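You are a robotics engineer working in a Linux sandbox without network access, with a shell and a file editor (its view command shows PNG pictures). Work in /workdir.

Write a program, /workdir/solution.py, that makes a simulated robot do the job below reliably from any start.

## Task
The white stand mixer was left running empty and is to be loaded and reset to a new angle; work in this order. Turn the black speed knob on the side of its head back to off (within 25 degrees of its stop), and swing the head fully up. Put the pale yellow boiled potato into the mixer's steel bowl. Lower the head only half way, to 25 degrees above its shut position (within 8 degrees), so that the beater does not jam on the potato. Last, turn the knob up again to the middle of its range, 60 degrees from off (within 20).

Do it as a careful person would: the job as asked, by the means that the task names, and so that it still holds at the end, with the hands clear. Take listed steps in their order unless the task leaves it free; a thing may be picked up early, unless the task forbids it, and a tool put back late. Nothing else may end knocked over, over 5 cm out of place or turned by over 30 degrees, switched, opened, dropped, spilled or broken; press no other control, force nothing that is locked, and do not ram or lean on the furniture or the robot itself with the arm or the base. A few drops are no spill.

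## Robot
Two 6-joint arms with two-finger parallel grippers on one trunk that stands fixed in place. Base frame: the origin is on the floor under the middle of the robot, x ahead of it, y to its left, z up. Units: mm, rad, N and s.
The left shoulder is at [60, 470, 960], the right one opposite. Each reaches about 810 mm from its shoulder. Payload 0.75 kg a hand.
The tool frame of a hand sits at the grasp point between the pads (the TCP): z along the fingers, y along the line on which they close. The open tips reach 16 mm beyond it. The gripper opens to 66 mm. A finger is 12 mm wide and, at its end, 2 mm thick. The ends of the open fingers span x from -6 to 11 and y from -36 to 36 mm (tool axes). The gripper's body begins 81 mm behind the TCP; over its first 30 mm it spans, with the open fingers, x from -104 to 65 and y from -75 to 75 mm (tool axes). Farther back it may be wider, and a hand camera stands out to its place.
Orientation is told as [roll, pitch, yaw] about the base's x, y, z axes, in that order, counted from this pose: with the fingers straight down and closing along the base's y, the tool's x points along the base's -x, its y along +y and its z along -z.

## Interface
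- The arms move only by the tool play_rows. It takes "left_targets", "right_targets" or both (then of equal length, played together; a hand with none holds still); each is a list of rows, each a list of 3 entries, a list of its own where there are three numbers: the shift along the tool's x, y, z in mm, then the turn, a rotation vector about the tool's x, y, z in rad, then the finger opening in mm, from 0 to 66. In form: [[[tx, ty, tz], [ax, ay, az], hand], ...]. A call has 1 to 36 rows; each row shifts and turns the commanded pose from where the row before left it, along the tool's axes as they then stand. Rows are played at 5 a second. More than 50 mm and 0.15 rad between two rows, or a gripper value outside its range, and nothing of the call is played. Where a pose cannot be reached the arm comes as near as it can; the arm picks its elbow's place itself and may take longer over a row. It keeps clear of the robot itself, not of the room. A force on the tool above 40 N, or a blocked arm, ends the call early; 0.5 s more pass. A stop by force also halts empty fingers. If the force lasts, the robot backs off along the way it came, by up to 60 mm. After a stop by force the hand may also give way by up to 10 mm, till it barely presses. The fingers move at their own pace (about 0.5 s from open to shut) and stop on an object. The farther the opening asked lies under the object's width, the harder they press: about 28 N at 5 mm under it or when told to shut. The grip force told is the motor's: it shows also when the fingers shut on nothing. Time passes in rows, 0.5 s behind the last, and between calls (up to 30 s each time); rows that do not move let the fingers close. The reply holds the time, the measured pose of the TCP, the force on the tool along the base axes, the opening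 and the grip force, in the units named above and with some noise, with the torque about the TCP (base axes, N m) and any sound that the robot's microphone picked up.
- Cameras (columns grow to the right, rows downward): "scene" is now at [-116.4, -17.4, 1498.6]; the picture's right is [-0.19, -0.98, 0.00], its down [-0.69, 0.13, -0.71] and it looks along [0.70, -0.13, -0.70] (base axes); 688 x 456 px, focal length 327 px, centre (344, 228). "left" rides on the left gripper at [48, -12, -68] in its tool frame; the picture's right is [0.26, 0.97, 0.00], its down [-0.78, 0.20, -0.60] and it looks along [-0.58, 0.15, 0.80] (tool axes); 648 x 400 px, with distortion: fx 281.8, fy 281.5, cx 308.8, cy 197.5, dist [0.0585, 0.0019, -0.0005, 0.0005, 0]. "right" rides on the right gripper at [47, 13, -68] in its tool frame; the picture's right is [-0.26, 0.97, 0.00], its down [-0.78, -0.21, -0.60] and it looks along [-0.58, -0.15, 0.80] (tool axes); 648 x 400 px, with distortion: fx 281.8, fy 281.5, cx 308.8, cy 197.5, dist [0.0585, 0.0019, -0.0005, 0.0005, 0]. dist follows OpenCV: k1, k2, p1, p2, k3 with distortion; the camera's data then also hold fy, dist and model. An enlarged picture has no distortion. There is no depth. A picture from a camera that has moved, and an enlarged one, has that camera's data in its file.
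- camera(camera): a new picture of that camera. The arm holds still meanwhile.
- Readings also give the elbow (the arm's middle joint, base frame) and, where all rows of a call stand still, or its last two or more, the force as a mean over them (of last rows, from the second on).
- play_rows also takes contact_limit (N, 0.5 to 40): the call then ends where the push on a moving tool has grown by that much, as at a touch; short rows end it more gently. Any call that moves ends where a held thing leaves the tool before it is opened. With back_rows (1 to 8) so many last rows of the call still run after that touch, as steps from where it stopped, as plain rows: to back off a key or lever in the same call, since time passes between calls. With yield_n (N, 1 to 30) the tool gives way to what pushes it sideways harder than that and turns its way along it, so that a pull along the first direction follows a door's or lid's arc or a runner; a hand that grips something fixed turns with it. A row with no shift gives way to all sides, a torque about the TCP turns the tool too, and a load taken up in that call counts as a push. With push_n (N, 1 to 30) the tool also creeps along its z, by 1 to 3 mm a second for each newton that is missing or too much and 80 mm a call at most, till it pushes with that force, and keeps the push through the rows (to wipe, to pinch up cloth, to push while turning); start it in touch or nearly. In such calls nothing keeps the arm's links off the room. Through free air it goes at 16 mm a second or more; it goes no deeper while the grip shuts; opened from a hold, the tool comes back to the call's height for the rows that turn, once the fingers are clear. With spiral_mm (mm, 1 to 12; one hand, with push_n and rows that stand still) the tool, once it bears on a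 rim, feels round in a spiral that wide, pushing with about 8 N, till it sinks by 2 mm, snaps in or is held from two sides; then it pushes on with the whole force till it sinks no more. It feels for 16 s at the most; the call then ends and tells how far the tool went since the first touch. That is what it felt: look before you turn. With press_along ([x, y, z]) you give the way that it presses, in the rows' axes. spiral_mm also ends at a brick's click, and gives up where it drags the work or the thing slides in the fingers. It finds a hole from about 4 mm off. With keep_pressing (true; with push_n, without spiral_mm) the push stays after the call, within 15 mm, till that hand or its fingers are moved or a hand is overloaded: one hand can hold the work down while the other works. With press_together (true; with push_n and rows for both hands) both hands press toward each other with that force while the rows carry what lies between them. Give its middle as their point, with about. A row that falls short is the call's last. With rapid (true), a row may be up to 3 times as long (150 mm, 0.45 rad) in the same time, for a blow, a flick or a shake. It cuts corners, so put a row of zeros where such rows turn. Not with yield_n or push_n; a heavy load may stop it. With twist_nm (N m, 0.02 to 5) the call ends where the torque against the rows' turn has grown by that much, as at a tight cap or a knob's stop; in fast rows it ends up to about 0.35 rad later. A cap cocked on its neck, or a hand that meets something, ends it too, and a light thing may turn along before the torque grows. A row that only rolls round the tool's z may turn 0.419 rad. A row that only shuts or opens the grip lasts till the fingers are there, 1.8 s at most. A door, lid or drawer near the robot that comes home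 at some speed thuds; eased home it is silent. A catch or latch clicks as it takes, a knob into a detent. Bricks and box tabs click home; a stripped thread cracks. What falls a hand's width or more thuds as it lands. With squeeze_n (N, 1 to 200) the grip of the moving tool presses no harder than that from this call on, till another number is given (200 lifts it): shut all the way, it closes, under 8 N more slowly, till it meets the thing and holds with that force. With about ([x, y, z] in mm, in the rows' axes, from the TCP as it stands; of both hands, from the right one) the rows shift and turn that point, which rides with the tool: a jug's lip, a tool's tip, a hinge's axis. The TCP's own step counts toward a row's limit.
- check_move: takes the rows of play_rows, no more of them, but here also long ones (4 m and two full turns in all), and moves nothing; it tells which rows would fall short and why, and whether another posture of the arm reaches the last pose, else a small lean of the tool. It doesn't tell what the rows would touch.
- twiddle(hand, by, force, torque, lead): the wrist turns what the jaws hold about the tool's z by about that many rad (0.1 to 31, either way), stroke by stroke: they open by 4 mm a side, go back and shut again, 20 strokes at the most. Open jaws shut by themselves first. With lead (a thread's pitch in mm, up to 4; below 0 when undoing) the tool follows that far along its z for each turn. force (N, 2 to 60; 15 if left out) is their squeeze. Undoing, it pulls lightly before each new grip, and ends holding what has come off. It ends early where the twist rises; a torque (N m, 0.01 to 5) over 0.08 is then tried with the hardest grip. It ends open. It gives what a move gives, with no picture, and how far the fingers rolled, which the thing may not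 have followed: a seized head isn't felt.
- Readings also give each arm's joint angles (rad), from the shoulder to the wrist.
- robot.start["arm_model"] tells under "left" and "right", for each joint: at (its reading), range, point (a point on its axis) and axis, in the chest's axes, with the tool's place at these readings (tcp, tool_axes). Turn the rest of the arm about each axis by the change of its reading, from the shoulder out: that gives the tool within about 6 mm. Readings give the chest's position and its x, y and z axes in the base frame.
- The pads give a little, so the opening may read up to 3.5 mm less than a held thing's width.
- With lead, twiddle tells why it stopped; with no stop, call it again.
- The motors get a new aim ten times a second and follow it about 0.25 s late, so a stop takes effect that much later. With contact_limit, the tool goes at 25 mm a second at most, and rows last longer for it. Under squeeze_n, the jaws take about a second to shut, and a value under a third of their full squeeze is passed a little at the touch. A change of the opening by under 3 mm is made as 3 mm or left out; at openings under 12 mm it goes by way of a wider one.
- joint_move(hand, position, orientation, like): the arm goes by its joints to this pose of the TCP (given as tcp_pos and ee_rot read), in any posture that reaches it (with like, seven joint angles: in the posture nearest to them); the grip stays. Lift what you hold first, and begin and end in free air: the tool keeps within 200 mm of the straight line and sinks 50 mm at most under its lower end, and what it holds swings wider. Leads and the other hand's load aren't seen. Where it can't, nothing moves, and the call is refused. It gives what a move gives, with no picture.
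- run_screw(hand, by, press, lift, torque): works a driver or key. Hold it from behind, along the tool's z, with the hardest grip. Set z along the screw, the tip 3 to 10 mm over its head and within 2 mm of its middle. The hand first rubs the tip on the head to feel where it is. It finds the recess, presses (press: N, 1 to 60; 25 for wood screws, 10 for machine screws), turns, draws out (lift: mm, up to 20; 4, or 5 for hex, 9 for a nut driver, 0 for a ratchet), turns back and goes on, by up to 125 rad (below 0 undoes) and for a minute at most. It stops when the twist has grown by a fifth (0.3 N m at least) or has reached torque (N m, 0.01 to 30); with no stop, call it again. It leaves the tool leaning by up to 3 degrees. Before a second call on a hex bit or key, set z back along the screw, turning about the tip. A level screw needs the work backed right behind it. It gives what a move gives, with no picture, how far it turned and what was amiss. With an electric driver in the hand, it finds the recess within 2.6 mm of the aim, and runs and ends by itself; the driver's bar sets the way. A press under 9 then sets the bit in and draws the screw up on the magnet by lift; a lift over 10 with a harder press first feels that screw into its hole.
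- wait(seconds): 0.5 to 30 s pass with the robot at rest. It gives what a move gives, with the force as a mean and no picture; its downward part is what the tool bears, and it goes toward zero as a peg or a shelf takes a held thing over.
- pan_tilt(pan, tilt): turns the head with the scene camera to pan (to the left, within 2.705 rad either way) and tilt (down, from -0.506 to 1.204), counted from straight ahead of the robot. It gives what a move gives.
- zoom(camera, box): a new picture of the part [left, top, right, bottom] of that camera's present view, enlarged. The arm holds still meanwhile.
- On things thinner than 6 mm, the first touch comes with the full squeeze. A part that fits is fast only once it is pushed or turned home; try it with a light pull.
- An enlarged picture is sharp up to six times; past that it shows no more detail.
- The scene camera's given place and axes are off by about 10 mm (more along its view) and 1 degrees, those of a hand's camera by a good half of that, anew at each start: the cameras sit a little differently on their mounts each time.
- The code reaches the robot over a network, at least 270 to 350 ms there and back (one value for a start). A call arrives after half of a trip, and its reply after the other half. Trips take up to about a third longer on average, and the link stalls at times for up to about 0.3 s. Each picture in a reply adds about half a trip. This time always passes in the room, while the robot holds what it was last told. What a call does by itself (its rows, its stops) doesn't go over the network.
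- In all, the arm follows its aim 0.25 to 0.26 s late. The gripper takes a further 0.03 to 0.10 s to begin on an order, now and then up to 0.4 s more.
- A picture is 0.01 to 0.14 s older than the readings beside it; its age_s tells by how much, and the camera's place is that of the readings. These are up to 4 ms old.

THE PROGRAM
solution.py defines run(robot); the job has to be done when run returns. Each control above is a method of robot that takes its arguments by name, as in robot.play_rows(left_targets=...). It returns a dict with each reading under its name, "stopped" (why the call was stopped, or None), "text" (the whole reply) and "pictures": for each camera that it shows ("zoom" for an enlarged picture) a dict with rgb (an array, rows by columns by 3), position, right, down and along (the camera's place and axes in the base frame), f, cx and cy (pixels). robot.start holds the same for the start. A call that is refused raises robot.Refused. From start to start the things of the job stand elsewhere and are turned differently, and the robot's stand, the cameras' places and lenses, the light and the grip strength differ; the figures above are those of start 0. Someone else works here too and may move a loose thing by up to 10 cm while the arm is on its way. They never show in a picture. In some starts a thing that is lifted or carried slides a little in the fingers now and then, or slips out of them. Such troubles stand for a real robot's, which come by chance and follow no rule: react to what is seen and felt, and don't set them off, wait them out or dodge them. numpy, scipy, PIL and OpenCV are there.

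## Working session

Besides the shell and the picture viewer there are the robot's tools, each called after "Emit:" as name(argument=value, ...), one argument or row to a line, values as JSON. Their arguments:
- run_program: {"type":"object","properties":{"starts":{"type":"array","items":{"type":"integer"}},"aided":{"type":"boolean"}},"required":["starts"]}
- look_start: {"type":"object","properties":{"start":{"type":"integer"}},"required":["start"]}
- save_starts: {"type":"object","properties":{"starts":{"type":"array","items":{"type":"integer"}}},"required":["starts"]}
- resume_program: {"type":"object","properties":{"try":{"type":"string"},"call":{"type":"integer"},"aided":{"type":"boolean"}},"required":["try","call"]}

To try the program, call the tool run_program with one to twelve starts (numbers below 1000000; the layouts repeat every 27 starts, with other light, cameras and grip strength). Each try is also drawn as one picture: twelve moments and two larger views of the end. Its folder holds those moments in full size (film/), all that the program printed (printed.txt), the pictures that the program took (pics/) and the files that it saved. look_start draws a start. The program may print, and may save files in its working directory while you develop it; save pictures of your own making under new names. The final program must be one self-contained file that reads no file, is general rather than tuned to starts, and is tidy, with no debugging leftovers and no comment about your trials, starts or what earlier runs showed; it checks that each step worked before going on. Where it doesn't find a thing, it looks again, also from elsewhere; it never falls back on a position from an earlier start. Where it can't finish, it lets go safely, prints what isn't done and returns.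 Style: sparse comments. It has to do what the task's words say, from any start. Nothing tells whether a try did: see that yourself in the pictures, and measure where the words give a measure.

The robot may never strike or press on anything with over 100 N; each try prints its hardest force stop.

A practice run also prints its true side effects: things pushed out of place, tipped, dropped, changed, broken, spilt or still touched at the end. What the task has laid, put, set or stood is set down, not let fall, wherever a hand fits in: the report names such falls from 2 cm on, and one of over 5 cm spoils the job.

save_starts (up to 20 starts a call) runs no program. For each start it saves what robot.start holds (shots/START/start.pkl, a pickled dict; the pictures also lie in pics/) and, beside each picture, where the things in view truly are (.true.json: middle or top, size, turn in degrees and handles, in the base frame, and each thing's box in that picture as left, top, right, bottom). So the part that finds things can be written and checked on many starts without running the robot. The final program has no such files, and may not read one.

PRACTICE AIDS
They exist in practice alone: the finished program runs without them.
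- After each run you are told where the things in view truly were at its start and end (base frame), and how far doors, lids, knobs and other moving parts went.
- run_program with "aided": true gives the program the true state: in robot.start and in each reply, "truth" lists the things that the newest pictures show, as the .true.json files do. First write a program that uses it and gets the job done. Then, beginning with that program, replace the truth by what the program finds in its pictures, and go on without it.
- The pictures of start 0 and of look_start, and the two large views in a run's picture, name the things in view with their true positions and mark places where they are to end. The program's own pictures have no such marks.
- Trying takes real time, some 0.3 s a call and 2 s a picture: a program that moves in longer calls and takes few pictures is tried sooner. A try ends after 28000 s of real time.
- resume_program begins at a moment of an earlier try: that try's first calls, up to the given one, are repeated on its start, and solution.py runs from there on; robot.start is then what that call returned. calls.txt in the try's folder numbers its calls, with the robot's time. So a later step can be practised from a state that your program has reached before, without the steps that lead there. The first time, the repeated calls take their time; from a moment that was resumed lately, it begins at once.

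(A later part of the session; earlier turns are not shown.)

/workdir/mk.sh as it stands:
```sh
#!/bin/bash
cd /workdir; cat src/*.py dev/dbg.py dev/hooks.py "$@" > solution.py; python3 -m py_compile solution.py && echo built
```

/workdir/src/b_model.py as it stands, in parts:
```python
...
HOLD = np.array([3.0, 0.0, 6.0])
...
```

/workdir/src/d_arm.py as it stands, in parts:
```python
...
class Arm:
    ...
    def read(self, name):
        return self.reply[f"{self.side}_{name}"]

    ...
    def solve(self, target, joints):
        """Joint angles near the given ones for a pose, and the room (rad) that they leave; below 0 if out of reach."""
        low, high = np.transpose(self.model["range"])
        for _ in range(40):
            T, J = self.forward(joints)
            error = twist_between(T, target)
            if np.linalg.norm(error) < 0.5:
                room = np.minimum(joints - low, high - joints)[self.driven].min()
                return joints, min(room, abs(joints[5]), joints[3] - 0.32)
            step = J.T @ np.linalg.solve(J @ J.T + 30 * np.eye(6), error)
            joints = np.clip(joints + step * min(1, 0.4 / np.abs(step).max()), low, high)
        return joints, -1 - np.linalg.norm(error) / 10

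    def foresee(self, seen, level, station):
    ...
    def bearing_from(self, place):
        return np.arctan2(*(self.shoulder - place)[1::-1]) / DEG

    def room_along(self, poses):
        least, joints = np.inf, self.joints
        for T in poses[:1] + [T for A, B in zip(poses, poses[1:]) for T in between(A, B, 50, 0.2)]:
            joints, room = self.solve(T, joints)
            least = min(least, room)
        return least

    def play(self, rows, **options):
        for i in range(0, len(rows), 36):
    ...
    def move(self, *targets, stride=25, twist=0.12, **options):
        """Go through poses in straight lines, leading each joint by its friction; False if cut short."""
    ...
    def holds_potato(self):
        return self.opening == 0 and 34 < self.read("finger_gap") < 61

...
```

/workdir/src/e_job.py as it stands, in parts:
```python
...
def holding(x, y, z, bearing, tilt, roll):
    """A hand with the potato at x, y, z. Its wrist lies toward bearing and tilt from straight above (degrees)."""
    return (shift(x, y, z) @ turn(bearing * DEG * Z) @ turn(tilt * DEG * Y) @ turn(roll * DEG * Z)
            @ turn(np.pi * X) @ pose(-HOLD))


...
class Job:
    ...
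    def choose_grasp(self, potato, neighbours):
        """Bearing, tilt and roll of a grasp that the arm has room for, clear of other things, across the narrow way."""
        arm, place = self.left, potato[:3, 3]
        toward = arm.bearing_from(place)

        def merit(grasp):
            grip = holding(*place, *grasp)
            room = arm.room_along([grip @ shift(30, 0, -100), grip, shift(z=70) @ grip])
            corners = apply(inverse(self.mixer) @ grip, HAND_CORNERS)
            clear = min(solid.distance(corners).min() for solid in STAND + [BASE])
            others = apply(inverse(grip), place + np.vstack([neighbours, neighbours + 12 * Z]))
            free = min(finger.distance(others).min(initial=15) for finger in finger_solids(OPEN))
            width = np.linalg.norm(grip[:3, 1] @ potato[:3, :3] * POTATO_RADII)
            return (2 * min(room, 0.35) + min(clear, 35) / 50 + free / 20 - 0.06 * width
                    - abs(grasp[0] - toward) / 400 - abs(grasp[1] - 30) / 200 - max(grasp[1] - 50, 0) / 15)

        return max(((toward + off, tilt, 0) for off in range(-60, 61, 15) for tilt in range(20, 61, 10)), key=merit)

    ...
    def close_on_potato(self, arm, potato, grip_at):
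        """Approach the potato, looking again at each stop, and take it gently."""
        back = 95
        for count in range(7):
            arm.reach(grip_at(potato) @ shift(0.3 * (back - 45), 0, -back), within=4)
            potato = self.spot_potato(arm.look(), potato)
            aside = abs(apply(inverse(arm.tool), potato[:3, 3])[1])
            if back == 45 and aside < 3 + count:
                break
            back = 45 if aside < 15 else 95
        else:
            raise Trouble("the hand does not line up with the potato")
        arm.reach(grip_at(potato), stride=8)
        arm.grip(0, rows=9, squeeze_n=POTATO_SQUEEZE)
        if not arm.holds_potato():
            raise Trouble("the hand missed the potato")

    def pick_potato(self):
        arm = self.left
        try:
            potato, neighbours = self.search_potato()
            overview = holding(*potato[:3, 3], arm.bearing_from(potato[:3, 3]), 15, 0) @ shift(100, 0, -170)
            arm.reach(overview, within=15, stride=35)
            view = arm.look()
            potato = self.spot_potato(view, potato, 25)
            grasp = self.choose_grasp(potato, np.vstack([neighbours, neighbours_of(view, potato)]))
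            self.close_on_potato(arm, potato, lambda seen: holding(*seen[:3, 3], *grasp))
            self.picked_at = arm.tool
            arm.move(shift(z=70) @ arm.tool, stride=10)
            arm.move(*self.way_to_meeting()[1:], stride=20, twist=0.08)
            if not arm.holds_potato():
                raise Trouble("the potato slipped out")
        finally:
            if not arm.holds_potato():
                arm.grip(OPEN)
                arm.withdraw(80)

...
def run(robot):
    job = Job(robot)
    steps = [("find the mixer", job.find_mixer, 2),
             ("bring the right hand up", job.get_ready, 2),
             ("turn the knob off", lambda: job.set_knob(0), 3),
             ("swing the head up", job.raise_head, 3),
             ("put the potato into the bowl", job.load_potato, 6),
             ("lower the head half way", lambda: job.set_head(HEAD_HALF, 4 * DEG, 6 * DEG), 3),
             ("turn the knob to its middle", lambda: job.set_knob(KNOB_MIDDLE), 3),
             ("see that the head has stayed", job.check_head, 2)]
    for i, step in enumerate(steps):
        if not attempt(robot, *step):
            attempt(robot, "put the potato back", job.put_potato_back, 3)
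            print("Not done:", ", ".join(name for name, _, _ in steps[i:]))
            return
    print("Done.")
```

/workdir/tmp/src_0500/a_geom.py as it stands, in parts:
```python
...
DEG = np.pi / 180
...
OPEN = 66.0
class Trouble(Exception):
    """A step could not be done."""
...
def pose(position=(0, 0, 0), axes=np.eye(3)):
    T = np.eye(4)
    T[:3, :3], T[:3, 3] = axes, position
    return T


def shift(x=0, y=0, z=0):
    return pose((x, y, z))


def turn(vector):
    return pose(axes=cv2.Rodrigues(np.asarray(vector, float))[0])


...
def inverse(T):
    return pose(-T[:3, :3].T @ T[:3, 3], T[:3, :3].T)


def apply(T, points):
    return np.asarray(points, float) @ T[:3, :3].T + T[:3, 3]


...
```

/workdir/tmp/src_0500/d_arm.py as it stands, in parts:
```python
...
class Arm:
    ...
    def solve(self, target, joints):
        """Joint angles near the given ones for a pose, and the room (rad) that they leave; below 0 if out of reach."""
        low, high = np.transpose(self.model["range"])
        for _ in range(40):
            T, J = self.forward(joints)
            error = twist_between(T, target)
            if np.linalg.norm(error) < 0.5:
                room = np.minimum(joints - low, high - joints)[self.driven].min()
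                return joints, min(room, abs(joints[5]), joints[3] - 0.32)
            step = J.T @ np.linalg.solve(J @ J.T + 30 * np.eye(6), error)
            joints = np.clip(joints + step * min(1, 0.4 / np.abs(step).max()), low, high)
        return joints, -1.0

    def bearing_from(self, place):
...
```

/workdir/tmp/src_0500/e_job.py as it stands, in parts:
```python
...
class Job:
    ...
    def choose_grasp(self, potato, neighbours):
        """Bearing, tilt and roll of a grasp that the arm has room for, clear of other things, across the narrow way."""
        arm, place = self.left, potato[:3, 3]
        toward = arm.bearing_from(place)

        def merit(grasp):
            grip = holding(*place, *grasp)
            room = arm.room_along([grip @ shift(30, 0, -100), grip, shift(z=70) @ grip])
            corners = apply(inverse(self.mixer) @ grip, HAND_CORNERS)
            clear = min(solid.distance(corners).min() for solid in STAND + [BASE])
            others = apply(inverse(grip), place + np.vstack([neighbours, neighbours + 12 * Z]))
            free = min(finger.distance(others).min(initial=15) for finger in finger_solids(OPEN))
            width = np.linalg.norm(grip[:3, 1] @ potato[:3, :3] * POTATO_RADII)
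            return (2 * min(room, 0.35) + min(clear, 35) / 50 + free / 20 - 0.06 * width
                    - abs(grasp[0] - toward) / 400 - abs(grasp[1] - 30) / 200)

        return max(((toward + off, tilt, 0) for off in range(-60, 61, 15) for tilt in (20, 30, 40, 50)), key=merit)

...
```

Emit:
run_program(
  starts=[189,190,191,192,193,194,195,196,197,198,199,200],
)

```text
start 189: the program ran to its end; ended at 331 s after 170 calls; force stops 1, the hardest at 40 N; side effects: none; picture: runs/038_start189/film.png
truly, at the start (base frame, mm): stand mixer speed dial middle [574.0, -196.0, 1048.0], turned to 60.0 degrees (shut 0.0, open 120.0); stand mixer head middle [574.0, -92.0, 1046.0], turned to -0.0 degrees (shut 0.0, open 50.0); boiled potato middle [687.0, 229.0, 781.0], turned -178.0 degrees; mixer bowl middle [503.0, -48.0, 876.0], turned -135.0 degrees
truly, at the end (base frame, mm): stand mixer speed dial middle [592.0, -214.0, 1063.0], turned to 60.1 degrees (shut 0.0, open 120.0); stand mixer head middle [595.0, -114.0, 1089.0], turned to 22.5 degrees (shut 0.0, open 50.0); boiled potato middle [541.0, -29.0, 830.0], turned 33.0 degrees; mixer bowl middle [503.0, -48.0, 876.0], turned -135.0 degrees; stand mixer beater middle [500.0, -19.0, 977.0], turned to 16633.7 degrees (shut 0.0, open 180.0); stand mixer middle [566.0, -85.0, 872.0], turned -135.0 degrees
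truly, parts that move: stand mixer speed dial turns from 0 (shut) to 120 (open) degrees: 60 at the start, -0 to 61.1 on the way, 60.1 at the end; stand mixer head turns from 0 (shut) to 50 (open) degrees: -0 at the start, -0 to 50 on the way, 22.5 at the end; stand mixer beater turns from 0 (shut) to 180 (open) degrees: 6801 at the start, 6801 to 16633.7 on the way, 16633.7 at the end
  !! right t 110.3 stopped in row 3 (right hand): the force on the tool passed its limit at 40 N (the readings
Done.

start 190: the program ran to its end; ended at 363 s after 187 calls; force stops 2, the hardest at 40 N; side effects: none; picture: runs/038_start190/film.png
truly, at the start (base frame, mm): stand mixer speed dial middle [539.0, -161.0, 1048.0], turned to 60.0 degrees (shut 0.0, open 120.0); stand mixer head middle [538.0, -57.0, 1046.0], turned to -0.0 degrees (shut 0.0, open 50.0); boiled potato middle [647.0, 237.0, 781.0], turned -130.0 degrees; mixer bowl middle [468.0, -13.0, 876.0], turned -135.0 degrees
truly, at the end (base frame, mm): stand mixer speed dial middle [558.0, -180.0, 1063.0], turned to 60.1 degrees (shut 0.0, open 120.0); stand mixer head middle [561.0, -80.0, 1091.0], turned to 23.6 degrees (shut 0.0, open 50.0); boiled potato middle [488.0, -12.0, 829.0], turned -163.0 degrees; mixer bowl middle [471.0, -8.0, 876.0], turned -135.0 degrees; stand mixer beater middle [465.0, 16.0, 982.0], turned to 15575.3 degrees (shut 0.0, open 180.0); stand mixer middle [530.0, -50.0, 872.0], turned -135.0 degrees
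truly, parts that move: stand mixer speed dial turns from 0 (shut) to 120 (open) degrees: 60 at the start, 0 to 61.2 on the way, 60.1 at the end; stand mixer head turns from 0 (shut) to 50 (open) degrees: -0 at the start, -0 to 49.8 on the way, 23.6 at the end; stand mixer beater turns from 0 (shut) to 180 (open) degrees: 6793.8 at the start, 6793.8 to 15575.3 on the way, 15575.3 at the end
  !! right t 102.1 stopped in row 3 (right hand): the force on the tool passed its limit at 40 N (the readings
Trying to put the potato into the bowl: the potato is not where it was
  !! right t 280.6 stopped in row 5 (right hand): the force on the tool passed its limit at 40 N (the readings
Done.

start 191: the program ran to its end; ended at 288 s after 146 calls; force stops 1, the hardest at 40 N; side effects: none; picture: runs/038_start191/film.png
truly, at the start (base frame, mm): stand mixer speed dial middle [539.0, -232.0, 1048.0], turned to 60.0 degrees (shut 0.0, open 120.0); stand mixer head middle [538.0, -128.0, 1046.0], turned to -0.0 degrees (shut 0.0, open 50.0); boiled potato middle [580.0, 141.0, 781.0], turned -20.0 degrees; mixer bowl middle [468.0, -84.0, 876.0], turned -135.0 degrees
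truly, at the end (base frame, mm): stand mixer speed dial middle [558.0, -252.0, 1064.0], turned to 59.9 degrees (shut 0.0, open 120.0); stand mixer head middle [560.0, -152.0, 1093.0], turned to 24.9 degrees (shut 0.0, open 50.0); boiled potato middle [503.0, -77.0, 828.0], turned -117.0 degrees; mixer bowl middle [466.0, -84.0, 876.0], turned -133.0 degrees; stand mixer beater middle [461.0, -56.0, 987.0], turned to 15398.8 degrees (shut 0.0, open 180.0); stand mixer middle [528.0, -121.0, 872.0], turned -134.0 degrees
truly, parts that move: stand mixer speed dial turns from 0 (shut) to 120 (open) degrees: 60 at the start, -0 to 62 on the way, 59.9 at the end; stand mixer head turns from 0 (shut) to 50 (open) degrees: -0 at the start, -0 to 50 on the way, 24.9 at the end; stand mixer beater turns from 0 (shut) to 180 (open) degrees: 6502.2 at the start, 6502.2 to 15398.8 on the way, 15398.8 at the end
  !! right t 76.9 stopped in row 5 (right hand): the force on the tool passed its limit at 40 N (the readings 
Done.

start 192: the program ran to its end; ended at 318 s after 160 calls; force stops 1, the hardest at 40 N; side effects: none; picture: runs/038_start192/film.png
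truly, at the start (base frame, mm): stand mixer speed dial middle [504.0, -126.0, 1048.0], turned to 60.0 degrees (shut 0.0, open 120.0); stand mixer head middle [503.0, -22.0, 1046.0], turned to -0.0 degrees (shut 0.0, open 50.0); boiled potato middle [611.0, 301.0, 781.0], turned 102.0 degrees; mixer bowl middle [433.0, 22.0, 876.0], turned -135.0 degrees
truly, at the end (base frame, mm): stand mixer speed dial middle [522.0, -144.0, 1063.0], turned to 60.1 degrees (shut 0.0, open 120.0); stand mixer head middle [525.0, -43.0, 1090.0], turned to 22.9 degrees (shut 0.0, open 50.0); boiled potato middle [464.0, 35.0, 828.0], turned 123.0 degrees; mixer bowl middle [433.0, 22.0, 876.0], turned -135.0 degrees; stand mixer beater middle [429.0, 52.0, 979.0], turned to 15553.7 degrees (shut 0.0, open 180.0); stand mixer middle [495.0, -14.0, 872.0], turned -135.0 degrees
truly, parts that move: stand mixer speed dial turns from 0 (shut) to 120 (open) degrees: 60 at the start, -0 to 60.3 on the way, 60.1 at the end; stand mixer head turns from 0 (shut) to 50 (open) degrees: -0 at the start, -0 to 50 on the way, 22.9 at the end; stand mixer beater turns from 0 (shut) to 180 (open) degrees: 6415.8 at the start, 6415.8 to 15553.7 on the way, 15553.7 at the end
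  !! right t 107.3 stopped in row 3 (right hand): the force on the tool passed its limit at 40 N (the readings
Done.

start 193: the program ran to its end; ended at 329 s after 158 calls; force stops 1, the hardest at 40 N; side effects: none; picture: runs/038_start193/film.png
truly, at the start (base frame, mm): stand mixer speed dial middle [539.0, -161.0, 1048.0], turned to 60.0 degrees (shut 0.0, open 120.0); stand mixer head middle [538.0, -57.0, 1046.0], turned to -0.0 degrees (shut 0.0, open 50.0); boiled potato middle [690.0, 253.0, 781.0], turned -28.0 degrees; mixer bowl middle [468.0, -13.0, 876.0], turned -135.0 degrees
truly, at the end (base frame, mm): stand mixer speed dial middle [557.0, -179.0, 1063.0], turned to 60.3 degrees (shut 0.0, open 120.0); stand mixer head middle [559.0, -78.0, 1089.0], turned to 22.5 degrees (shut 0.0, open 50.0); boiled potato middle [501.0, 17.0, 829.0], turned -80.0 degrees; mixer bowl middle [468.0, -13.0, 876.0], turned -135.0 degrees; stand mixer beater middle [465.0, 16.0, 978.0], turned to 16097.2 degrees (shut 0.0, open 180.0); stand mixer middle [530.0, -50.0, 872.0], turned -135.0 degrees
truly, parts that move: stand mixer speed dial turns from 0 (shut) to 120 (open) degrees: 60 at the start, -0 to 60.6 on the way, 60.3 at the end; stand mixer head turns from 0 (shut) to 50 (open) degrees: -0 at the start, -0 to 50 on the way, 22.5 at the end; stand mixer beater turns from 0 (shut) to 180 (open) degrees: 6721.8 at the start, 6721.8 to 16097.2 on the way, 16097.2 at the end
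  !! right t 109.0 stopped in row 3 (right hand): the force on the tool passed its limit at 40 N (the readings
Done.

start 194: the program ran to its end; ended at 248 s after 110 calls; force stops 0; side effects: none; picture: runs/038_start194/film.png
truly, at the start (base frame, mm): stand mixer speed dial middle [539.0, -232.0, 1048.0], turned to 60.0 degrees (shut 0.0, open 120.0); stand mixer head middle [538.0, -128.0, 1046.0], turned to -0.0 degrees (shut 0.0, open 50.0); boiled potato middle [713.0, 185.0, 781.0], turned -102.0 degrees; mixer bowl middle [468.0, -84.0, 876.0], turned -135.0 degrees
truly, at the end (base frame, mm): stand mixer speed dial middle [582.0, -275.0, 1066.0], turned to 0.0 degrees (shut 0.0, open 120.0); stand mixer head middle [599.0, -188.0, 1122.0], turned to 50.0 degrees (shut 0.0, open 50.0); boiled potato middle [789.0, 216.0, 781.0], turned -104.0 degrees; mixer bowl middle [468.0, -84.0, 876.0], turned -135.0 degrees; stand mixer beater middle [478.0, -68.0, 1084.0], turned to 11485.1 degrees (shut 0.0, open 180.0); stand mixer middle [530.0, -120.0, 872.0], turned -135.0 degrees
truly, parts that move: stand mixer speed dial turns from 0 (shut) to 120 (open) degrees: 60 at the start, 0 to 60.5 on the way, 0 at the end; stand mixer head turns from 0 (shut) to 50 (open) degrees: -0 at the start, -0 to 50 on the way, 50 at the end; stand mixer beater turns from 0 (shut) to 180 (open) degrees: 6779.4 at the start, 6779.4 to 11485.1 on the way, 11485.1 at the end
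Trying to put the potato into the bowl: the potato is not where it was
  !! left t 129.2 None [] F [-30.5  10.    7.6] q [0.33, 1.22, 0.0, 0.73, -0.0, 0.14, 0.01] time: 129.2|left_t
  !! left t 132.7 None [] F [ 24.1 -14.8 -11.5] q [0.33, 1.05, 0.0, 1.02, -0.18, 0.02, 0.18] time: 132.7|left_
Trying to put the potato into the bowl: the left hand stopped 18 mm short
  !! left t 157.8 None [] F [-30.6  11.3   8. ] q [0.34, 1.22, 0.0, 0.72, -0.05, 0.15, 0.06] time: 157.8|left_
  !! left t 161.1 None [] F [ 24.  -14.3 -10.6] q [0.34, 1.05, 0.0, 1.02, -0.18, 0.02, 0.18] time: 161.1|left_
Trying to put the potato into the bowl: the left hand stopped 18 mm short
  !! left t 185.0 None [] F [-30.9  11.9   7.5] q [0.33, 1.22, 0.0, 0.72, -0.04, 0.14, 0.04] time: 185.0|left_
  !! left t 188.5 None [] F [ 23.1 -14.6 -11.1] q [0.34, 1.04, 0.0, 1.03, -0.18, 0.02, 0.18] time: 188.5|left_
Trying to put the potato into the bowl: the left hand stopped 18 mm short
  !! left t 212.0 None [] F [-28.1  14.6   8.2] q [0.34, 1.22, 0.0, 0.73, -0.1, 0.14, 0.12] time: 212.0|left_t
  !! left t 215.3 None [] F [ 21.8 -15.9 -11.8] q [0.34, 1.04, 0.0, 1.02, -0.23, 0.02, 0.24] time: 215.3|left_
Trying to put the potato into the bowl: the left hand stopped 18 mm short
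  !! left t 238.9 None [] F [-27.3  14.4   7.4] q [0.33, 1.22, 0.0, 0.73, -0.1, 0.14, 0.1] time: 238.9|left_tc
  !! left t 242.3 None [] F [ 18.  -15.9 -12.4] q [0.33, 1.04, 0.0, 1.03, -0.35, 0.02, 0.35] time: 242.3|left_
Trying to put the potato into the bowl: the left hand stopped 18 mm short
Not done: put the potato into the bowl, lower the head half way, turn the knob to its middle, see that the hea

start 195: the program ran to its end; ended at 325 s after 167 calls; force stops 0; side effects: none; picture: runs/038_start195/film.png
truly, at the start (base frame, mm): stand mixer speed dial middle [539.0, -232.0, 1048.0], turned to 60.0 degrees (shut 0.0, open 120.0); stand mixer head middle [538.0, -128.0, 1046.0], turned to -0.0 degrees (shut 0.0, open 50.0); boiled potato middle [682.0, 145.0, 781.0], turned 128.0 degrees; mixer bowl middle [468.0, -84.0, 876.0], turned -135.0 degrees
truly, at the end (base frame, mm): stand mixer speed dial middle [557.0, -250.0, 1063.0], turned to 60.0 degrees (shut 0.0, open 120.0); stand mixer head middle [559.0, -149.0, 1089.0], turned to 22.4 degrees (shut 0.0, open 50.0); boiled potato middle [503.0, -55.0, 830.0], turned 100.0 degrees; mixer bowl middle [468.0, -84.0, 876.0], turned -135.0 degrees; stand mixer beater middle [465.0, -54.0, 977.0], turned to 15341.3 degrees (shut 0.0, open 180.0); stand mixer middle [530.0, -120.0, 872.0], turned -135.0 degrees
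truly, parts that move: stand mixer speed dial turns from 0 (shut) to 120 (open) degrees: 60 at the start, -0 to 61.8 on the way, 60 at the end; stand mixer head turns from 0 (shut) to 50 (open) degrees: -0 at the start, -0 to 50 on the way, 22.4 at the end; stand mixer beater turns from 0 (shut) to 180 (open) degrees: 6567 at the start, 6567 to 15341.3 on the way, 15341.3 at the end
Done.

start 196: the program ran to its end; ended at 306 s after 154 calls; force stops 0; side effects: none; picture: runs/038_start196/film.png
truly, at the start (base frame, mm): stand mixer speed dial middle [539.0, -232.0, 1048.0], turned to 60.0 degrees (shut 0.0, open 120.0); stand mixer head middle [538.0, -128.0, 1046.0], turned to -0.0 degrees (shut 0.0, open 50.0); boiled potato middle [686.0, 219.0, 781.0], turned -106.0 degrees; mixer bowl middle [468.0, -84.0, 876.0], turned -135.0 degrees
truly, at the end (base frame, mm): stand mixer speed dial middle [558.0, -251.0, 1064.0], turned to 60.1 degrees (shut 0.0, open 120.0); stand mixer head middle [561.0, -151.0, 1092.0], turned to 24.1 degrees (shut 0.0, open 50.0); boiled potato middle [509.0, -75.0, 829.0], turned -65.0 degrees; mixer bowl middle [468.0, -84.0, 876.0], turned -135.0 degrees; stand mixer beater middle [464.0, -54.0, 984.0], turned to 16518.5 degrees (shut 0.0, open 180.0); stand mixer middle [530.0, -120.0, 872.0], turned -135.0 degrees
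truly, parts that move: stand mixer speed dial turns from 0 (shut) to 120 (open) degrees: 60 at the start, -0 to 61.3 on the way, 60.1 at the end; stand mixer head turns from 0 (shut) to 50 (open) degrees: -0 at the start, -0 to 50 on the way, 24.1 at the end; stand mixer beater turns from 0 (shut) to 180 (open) degrees: 6793.8 at the start, 6793.8 to 16518.5 on the way, 16518.5 at the end
Trying to put the potato into the bowl: the potato is not where it was
Done.

start 197: the program ran to its end; ended at 284 s after 140 calls; force stops 0; side effects: none; picture: runs/038_start197/film.png
truly, at the start (base frame, mm): stand mixer speed dial middle [539.0, -232.0, 1048.0], turned to 60.0 degrees (shut 0.0, open 120.0); stand mixer head middle [538.0, -128.0, 1046.0], turned to -0.0 degrees (shut 0.0, open 50.0); boiled potato middle [654.0, 217.0, 781.0], turned -76.0 degrees; mixer bowl middle [468.0, -84.0, 876.0], turned -135.0 degrees
truly, at the end (base frame, mm): stand mixer speed dial middle [558.0, -251.0, 1063.0], turned to 60.3 degrees (shut 0.0, open 120.0); stand mixer head middle [561.0, -150.0, 1091.0], turned to 23.6 degrees (shut 0.0, open 50.0); boiled potato middle [506.0, -63.0, 829.0], turned 7.0 degrees; mixer bowl middle [468.0, -84.0, 876.0], turned -135.0 degrees; stand mixer beater middle [464.0, -54.0, 982.0], turned to 15823.7 degrees (shut 0.0, open 180.0); stand mixer middle [530.0, -120.0, 872.0], turned -135.0 degrees
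truly, parts that move: stand mixer speed dial turns from 0 (shut) to 120 (open) degrees: 60 at the start, -0 to 60.8 on the way, 60.3 at the end; stand mixer head turns from 0 (shut) to 50 (open) degrees: -0 at the start, -0 to 50 on the way, 23.6 at the end; stand mixer beater turns from 0 (shut) to 180 (open) degrees: 6783 at the start, 6783 to 15823.7 on the way, 15823.7 at the end
Done.

start 198: the program ran to its end; ended at 291 s after 146 calls; force stops 0; side effects: none; picture: runs/038_start198/film.png
truly, at the start (base frame, mm): stand mixer speed dial middle [539.0, -232.0, 1048.0], turned to 60.0 degrees (shut 0.0, open 120.0); stand mixer head middle [538.0, -128.0, 1046.0], turned to -0.0 degrees (shut 0.0, open 50.0); boiled potato middle [684.0, 209.0, 781.0], turned 170.0 degrees; mixer bowl middle [468.0, -84.0, 876.0], turned -135.0 degrees
truly, at the end (base frame, mm): stand mixer speed dial middle [557.0, -250.0, 1063.0], turned to 60.3 degrees (shut 0.0, open 120.0); stand mixer head middle [559.0, -149.0, 1089.0], turned to 22.4 degrees (shut 0.0, open 50.0); boiled potato middle [505.0, -61.0, 830.0], turned 66.0 degrees; mixer bowl middle [468.0, -84.0, 876.0], turned -135.0 degrees; stand mixer beater middle [465.0, -55.0, 977.0], turned to 15917.3 degrees (shut 0.0, open 180.0); stand mixer middle [530.0, -120.0, 872.0], turned -135.0 degrees
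truly, parts that move: stand mixer speed dial turns from 0 (shut) to 120 (open) degrees: 60 at the start, -0 to 60.9 on the way, 60.3 at the end; stand mixer head turns from 0 (shut) to 50 (open) degrees: -0 at the start, -0 to 50 on the way, 22.4 at the end; stand mixer beater turns from 0 (shut) to 180 (open) degrees: 6905.4 at the start, 6905.4 to 15917.3 on the way, 15917.3 at the end
Done.

start 199: the program ran to its end; ended at 326 s after 160 calls; force stops 0; side effects: none; picture: runs/038_start199/film.png
truly, at the start (base frame, mm): stand mixer speed dial middle [504.0, -196.0, 1048.0], turned to 60.0 degrees (shut 0.0, open 120.0); stand mixer head middle [503.0, -92.0, 1046.0], turned to -0.0 degrees (shut 0.0, open 50.0); boiled potato middle [564.0, 197.0, 781.0], turned 46.0 degrees; mixer bowl middle [433.0, -48.0, 876.0], turned -135.0 degrees
truly, at the end (base frame, mm): stand mixer speed dial middle [523.0, -216.0, 1064.0], turned to 59.9 degrees (shut 0.0, open 120.0); stand mixer head middle [526.0, -116.0, 1092.0], turned to 24.5 degrees (shut 0.0, open 50.0); boiled potato middle [449.0, -47.0, 829.0], turned 26.0 degrees; mixer bowl middle [433.0, -48.0, 876.0], turned -135.0 degrees; stand mixer beater middle [429.0, -19.0, 986.0], turned to 16158.5 degrees (shut 0.0, open 180.0); stand mixer middle [495.0, -85.0, 872.0], turned -135.0 degrees
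truly, parts that move: stand mixer speed dial turns from 0 (shut) to 120 (open) degrees: 60 at the start, -0 to 62.1 on the way, 59.9 at the end; stand mixer head turns from 0 (shut) to 50 (open) degrees: -0 at the start, -0 to 50 on the way, 24.5 at the end; stand mixer beater turns from 0 (shut) to 180 (open) degrees: 6671.4 at the start, 6671.4 to 16158.5 on the way, 16158.5 at the end
Done.

start 200: the program ran to its end; ended at 287 s after 144 calls; force stops 0; side effects: none; picture: runs/038_start200/film.png
truly, at the start (base frame, mm): stand mixer speed dial middle [539.0, -232.0, 1048.0], turned to 60.0 degrees (shut 0.0, open 120.0); stand mixer head middle [538.0, -128.0, 1046.0], turned to -0.0 degrees (shut 0.0, open 50.0); boiled potato middle [626.0, 182.0, 781.0], turned -24.0 degrees; mixer bowl middle [468.0, -84.0, 876.0], turned -135.0 degrees
truly, at the end (base frame, mm): stand mixer speed dial middle [558.0, -251.0, 1063.0], turned to 60.3 degrees (shut 0.0, open 120.0); stand mixer head middle [561.0, -150.0, 1091.0], turned to 23.5 degrees (shut 0.0, open 50.0); boiled potato middle [508.0, -58.0, 832.0], turned -99.0 degrees; mixer bowl middle [468.0, -84.0, 876.0], turned -135.0 degrees; stand mixer beater middle [464.0, -54.0, 982.0], turned to 15352.0 degrees (shut 0.0, open 180.0); stand mixer middle [530.0, -120.0, 872.0], turned -135.0 degrees
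truly, parts that move: stand mixer speed dial turns from 0 (shut) to 120 (open) degrees: 60 at the start, -0 to 60.8 on the way, 60.3 at the end; stand mixer head turns from 0 (shut) to 50 (open) degrees: -0 at the start, -0 to 50 on the way, 23.5 at the end; stand mixer beater turns from 0 (shut) to 180 (open) degrees: 6480.6 at the start, 6480.6 to 15352 on the way, 15352 at the end
Done.
```

```bash
cd /workdir && python3 - <<'E'
import glob
def rep(old, new):
    f = [f for f in glob.glob('src/*.py') if old in open(f).read()][0]; s = open(f).read(); assert s.count(old) == 1; open(f, 'w').write(s.replace(old, new))
rep("        return joints, -1 - np.linalg.norm(error) / 10\n", "        return joints, -1.0\n")
rep('''            least = min(least, room)
''', '''            least = min(least, room)
            if least < 0:
                break
''')
rep(''' - max(grasp[1] - 50, 0) / 15)''', ')')
rep("for tilt in range(20, 61, 10))", "for tilt in (20, 30, 40, 50))")
rep('''    def room_along(self, poses):''', '''    def reaches(self, target):
        return self.solve(target, self.joints)[1] >= 0

    def room_along(self, poses):''')
rep('''        if not arm.holds_potato():
            raise Trouble("the hand missed the potato")

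''', '''        if not arm.holds_potato():
            raise Trouble("the hand missed the potato")
        return potato

    def grip_for(self, potato, grasp):
        """The chosen grasp; beyond its reach a flat one with the arm stretched, as deep as the fingertips get."""
        arm, place = self.left, potato[:3, 3]
        flat = holding(*place, arm.bearing_from(place), 60, 0)
        grips = [holding(*place, *grasp)] + [flat @ shift(z=-short) for short in range(40)]
        for grip in filter(arm.reaches, grips):
            return grip
        raise Trouble("the potato is out of reach")

    def draw_nearer(self, potato):
        arm, place = self.left, potato[:3, 3]
        bearing, short = arm.bearing_from(place), apply(inverse(arm.tool), place) - HOLD
        arm.move(holding(*apply(pose(place) @ turn(bearing * DEG * Z), (55, 0, 0)), bearing, 45, 0) @ pose(-short),
                 stride=5)
        arm.grip(OPEN)

''')
rep('''arm.bearing_from(potato[:3, 3]), 15, 0) @ shift(100, 0, -170)''', '''arm.bearing_from(potato[:3, 3]), 25, 0) @ shift(100, 0, -170)''')
rep('''            self.close_on_potato(arm, potato, lambda seen: holding(*seen[:3, 3], *grasp))
''', '''            potato = self.close_on_potato(arm, potato, lambda seen: self.grip_for(seen, grasp))
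            if apply(inverse(arm.tool), potato[:3, 3])[2] > HOLD[2] + 7:
                self.draw_nearer(potato)
                raise Trouble("only the fingertips reached the potato, so it was drawn nearer")
''')
rep("job.load_potato, 6)", "job.load_potato, 8)")
E
cat > dev/x6.py <<'E'
_dn = Job.draw_nearer
def _dn2(self, potato):
    print('pinch', apply(inverse(self.left.tool), potato[:3, 3]), self.left.read('finger_gap'), np.round(self.left.joints, 2).tolist()); _dn(self, potato)
Job.draw_nearer = _dn2
E
./mk.sh dev/x6.py; grep -n "" runs/038_start194/calls.txt | sed -n '44,52p' | tr '\n' ' '
```

```text
built
44:44 87.5 s camera 45:45 92.0 s play_rows 46:46 92.3 s camera 47:47 98.0 s play_rows 48:48 99.3 s play_rows 49:49 99.6 s camera 50:50 101.5 s play_rows 51:51 104.0 s play_rows 52:52 108.0 s play_rows 
```

Emit:
run_program(
  starts=[194,180],
)

```text
start 194: the program ran to its end; ended at 288 s after 141 calls; force stops 0; side effects: none; picture: runs/039_start194/film.png
truly, at the start (base frame, mm): stand mixer speed dial middle [539.0, -232.0, 1048.0], turned to 60.0 degrees (shut 0.0, open 120.0); stand mixer head middle [538.0, -128.0, 1046.0], turned to -0.0 degrees (shut 0.0, open 50.0); boiled potato middle [713.0, 185.0, 781.0], turned -102.0 degrees; mixer bowl middle [468.0, -84.0, 876.0], turned -135.0 degrees
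truly, at the end (base frame, mm): stand mixer speed dial middle [558.0, -251.0, 1064.0], turned to 60.1 degrees (shut 0.0, open 120.0); stand mixer head middle [561.0, -151.0, 1092.0], turned to 24.1 degrees (shut 0.0, open 50.0); boiled potato middle [494.0, -65.0, 829.0], turned -179.0 degrees; mixer bowl middle [468.0, -84.0, 876.0], turned -135.0 degrees; stand mixer beater middle [464.0, -54.0, 984.0], turned to 15830.9 degrees (shut 0.0, open 180.0); stand mixer middle [530.0, -120.0, 872.0], turned -135.0 degrees
truly, parts that move: stand mixer speed dial turns from 0 (shut) to 120 (open) degrees: 60 at the start, 0 to 61.5 on the way, 60.1 at the end; stand mixer head turns from 0 (shut) to 50 (open) degrees: -0 at the start, -0 to 50 on the way, 24.1 at the end; stand mixer beater turns from 0 (shut) to 180 (open) degrees: 6541.8 at the start, 6541.8 to 15830.9 on the way, 15830.9 at the end
Done.

start 180: the program ran to its end; ended at 306 s after 152 calls; force stops 0; side effects: none; picture: runs/039_start180/film.png
truly, at the start (base frame, mm): stand mixer speed dial middle [539.0, -232.0, 1048.0], turned to 60.0 degrees (shut 0.0, open 120.0); stand mixer head middle [538.0, -128.0, 1046.0], turned to -0.0 degrees (shut 0.0, open 50.0); boiled potato middle [698.0, 183.0, 781.0], turned 151.0 degrees; mixer bowl middle [468.0, -84.0, 876.0], turned -135.0 degrees
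truly, at the end (base frame, mm): stand mixer speed dial middle [559.0, -252.0, 1064.0], turned to 60.1 degrees (shut 0.0, open 120.0); stand mixer head middle [562.0, -152.0, 1093.0], turned to 24.8 degrees (shut 0.0, open 50.0); boiled potato middle [504.0, -51.0, 832.0], turned 74.0 degrees; mixer bowl middle [468.0, -84.0, 876.0], turned -135.0 degrees; stand mixer beater middle [464.0, -54.0, 987.0], turned to 17134.0 degrees (shut 0.0, open 180.0); stand mixer middle [530.0, -120.0, 872.0], turned -135.0 degrees
truly, parts that move: stand mixer speed dial turns from 0 (shut) to 120 (open) degrees: 60 at the start, -0 to 60.3 on the way, 60.1 at the end; stand mixer head turns from 0 (shut) to 50 (open) degrees: -0 at the start, -0 to 50 on the way, 24.8 at the end; stand mixer beater turns from 0 (shut) to 180 (open) degrees: 6761.4 at the start, 6761.4 to 17134 on the way, 17134 at the end
Done.
```

```bash
cd /workdir && ls && wc -l src/*.py && cat mk.sh && cat dev/x6.py && cat dev/hooks.py
```

```text
__pycache__
dev
mk.sh
pics
runs
shots
solution.py
src
start0
tmp
  145 src/a_geom.py
   73 src/b_model.py
  202 src/c_view.py
   76 src/c_wpotato.py
  196 src/d_arm.py
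  381 src/e_job.py
 1073 total
#!/bin/bash
cd /workdir; cat src/*.py dev/dbg.py dev/hooks.py "$@" > solution.py; python3 -m py_compile solution.py && echo built
_dn = Job.draw_nearer
def _dn2(self, potato):
    print('pinch', apply(inverse(self.left.tool), potato[:3, 3]), self.left.read('finger_gap'), np.round(self.left.joints, 2).tolist()); _dn(self, potato)
Job.draw_nearer = _dn2


np.set_printoptions(precision=1, suppress=True, linewidth=200)
import pickle, traceback
REC = []
def _wrap(name, after):
    f = globals()[name]
    def g(*a, **k):
        r = f(*a, **k); after(r, *a, **k); return r
    globals()[name] = g
def _label(im, text):
    im = cv2.resize(im, None, fx=min(648 / im.shape[1], 400 / im.shape[0]), fy=min(648 / im.shape[1], 400 / im.shape[0]), interpolation=cv2.INTER_AREA)
    cv2.putText(im, '%d %s' % (len(LOG), text), (4, 22), 0, 0.8, (255, 255, 0), 2); LOG.append(im)
def _slim(view): return {k: v for k, v in view.__dict__.items() if k not in ('image', 'screens')}, [s.points for s in view.screens]
def _locate(r, view, solids, expected, about, doubt):
    print(' #%d locate sup %.2f' % (len(LOG), r[1]), apply(inverse(expected) @ r[0], about) - about, diff(expected, r[0])[3:])
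    REC.append(('locate', _slim(view), solids is HEAD, expected, about, doubt, r))
    _label(overlay(view, r[0], outline_for(view, solids, 3)(r[0])), 'locate')
def _track(r, view, solids, expected, about):
    r, sup = r; REC.append(('track', _slim(view), expected, about, r, sup))
    print(' #%d track %.2f' % (len(LOG), sup), apply(inverse(r), about) - apply(inverse(expected), about), diff(expected, r)[3:])
    _label(overlay(view, r, outline_for(view, solids, 3)(r)), 'track')
def _head(r, view, mixer):
    print(' #%d head sup %.2f angle %.1f' % (len(LOG), r[1], np.arcsin(r[0][2, 0]) / DEG), diff(mixer, upright(r[0])))
    _label(overlay(view, r[0], outline_for(view, HEAD, 4)(r[0])), 'head')
def _potato(r, view, near, within, doubt, least=0.6):
    im = view.rgb.copy()
    for rim in yellow_blobs(view):
        for u in rim.astype(int): cv2.circle(im, tuple(u.tolist()), 1, (255, 0, 0), -1)
    REC.append(('potato', _slim(view), near, within, doubt, least, r))
    if r is not None:
        s = Solid('p', 0, *(ring(z * Z, Z, np.sqrt(1 - z * z), 24) * POTATO_RADII for z in np.sin(np.linspace(-1.5, 1.5, 15))))
        for u in view.trace(r, outline([s], apply(inverse(r), view.eye), 4))[1]: cv2.circle(im, tuple(np.round(u).astype(int).tolist()), 1, (0, 0, 255), -1)
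    print(' #%d potato' % len(LOG), None if r is None else (r[:3, 3], r[:3, 3] - near, round(turn_of(r)[2] / DEG)))
    _label(im, 'potato')
_wrap('yellow_in_bowl', lambda r, view, mixer: (print(' yellow in bowl %.3f' % r), _label(view.rgb.copy(), 'bowl %.2f' % r)))
_wrap('locate', _locate); _wrap('track', _track); _wrap('fit_head', _head); _wrap('find_potato', _potato)
_wrap('fin_angle', lambda r, view, head: (print(' fin', round(r / DEG)), REC.append(('fin', _slim(view), head, r))))
_wrap('search_mixer', lambda r, view: print(' search %.2f' % r[1], r[0][:3, 3]))
def _method(cls, name, after):
    f = getattr(cls, name)
    def g(self, *a, **k):
        r = f(self, *a, **k); after(self, r, *a, **k); return r
    setattr(cls, name, g)
PEAK = [0]
def _play(self, r, rows, **k):
    F = np.array(self.read('ft_force')); PEAK[0] = max(PEAK[0], np.linalg.norm(F))
    heard = [l for l in self.reply['text'].split('\n') if 'heard' in l]
    if not r or heard: print('  !!' if not r else '  ..', self.side, 't', self.reply['time'], self.reply['stopped'], heard, 'F', F, 'q', np.round(self.joints, 2).tolist(), '' if r else self.reply['text'][:250].replace('\n', '|'))
_method(Arm, 'play', _play)
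_method(Arm, 'grip', lambda self, r, o, **k: o == 0 and print(' grip', self.side, r, self.read('finger_force'), 't', self.reply['time']))
def _peak(name):
    def after(self, r, *a, **k):
        print('==', name, 't', max(self.right.reply['time'], self.left.reply['time']), 'peak F %.0f' % PEAK[0], '' if r is None else r, 'gaps', self.left.read('finger_gap'), self.right.read('finger_gap')); PEAK[0] = 0
    return after
for _n in ('set_knob', 'swing', 'pick_potato', 'choose_grasp', 'hand_over', 'put_in_bowl', 'potato_in_bowl'): _method(Job, _n, _peak(_n))
_run = run
def run(robot):
    try: (MAIN if 'MAIN' in globals() else _run)(robot)
    except Exception: print(traceback.format_exc())
    if LOG: tile(LOG, 6, 'log.jpg', 0.5)
    for i, im in enumerate(LOG): cv2.imwrite('l%02d.jpg' % i, im[..., ::-1])
    pickle.dump(REC, open('rec.pkl', 'wb'))
_swing = Job.swing
def _sw(self, arm, handle, goal, within):
    head = self.mixer @ lifted(self.head_angle); head = pose(handle - apply(head, HANDLE)) @ head
    mv = arm.move; p0 = apply(inverse(head), arm.tool[:3, 3]); out = []; total = [0]
    def move(T, **k):
        a = apply(inverse(head), arm.tool[:3, 3]); b = apply(inverse(head), T[:3, 3]); total[0] += np.arctan2(b[2], b[0]) - np.arctan2(a[2], a[0])
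        r = mv(T, **k); p = apply(inverse(head), arm.tool[:3, 3]); t = np.arctan2(p[2], p[0]); F = np.array(arm.read('ft_force')) @ head[:3, :3]
        got = t - np.arctan2(p0[2], p0[0])
        out.append('%.1f/%.1f/%.0f,%.0f,%.0f' % ((got + self.head_angle) / DEG, (total[0] - got) / DEG, F @ (-np.sin(t), 0, np.cos(t)), F @ (np.cos(t), 0, np.sin(t)), F[1])); return r
    arm.move = move
    try: _swing(self, arm, handle, goal, within)
    finally: del arm.move; print(' swing', arm.side, ' '.join(out))
Job.swing = _sw
_run2 = run
def run(robot):
    import io, contextlib
    buf = io.StringIO()
    with contextlib.redirect_stdout(buf): _run2(robot)
    open('full.txt', 'w').write(buf.getvalue())
    print('\n'.join(l[:110] for l in buf.getvalue().split('\n') if l and (l[0] not in ' =' or l.startswith('  !!') or l.startswith('  File') or 'thud' in l)))
```

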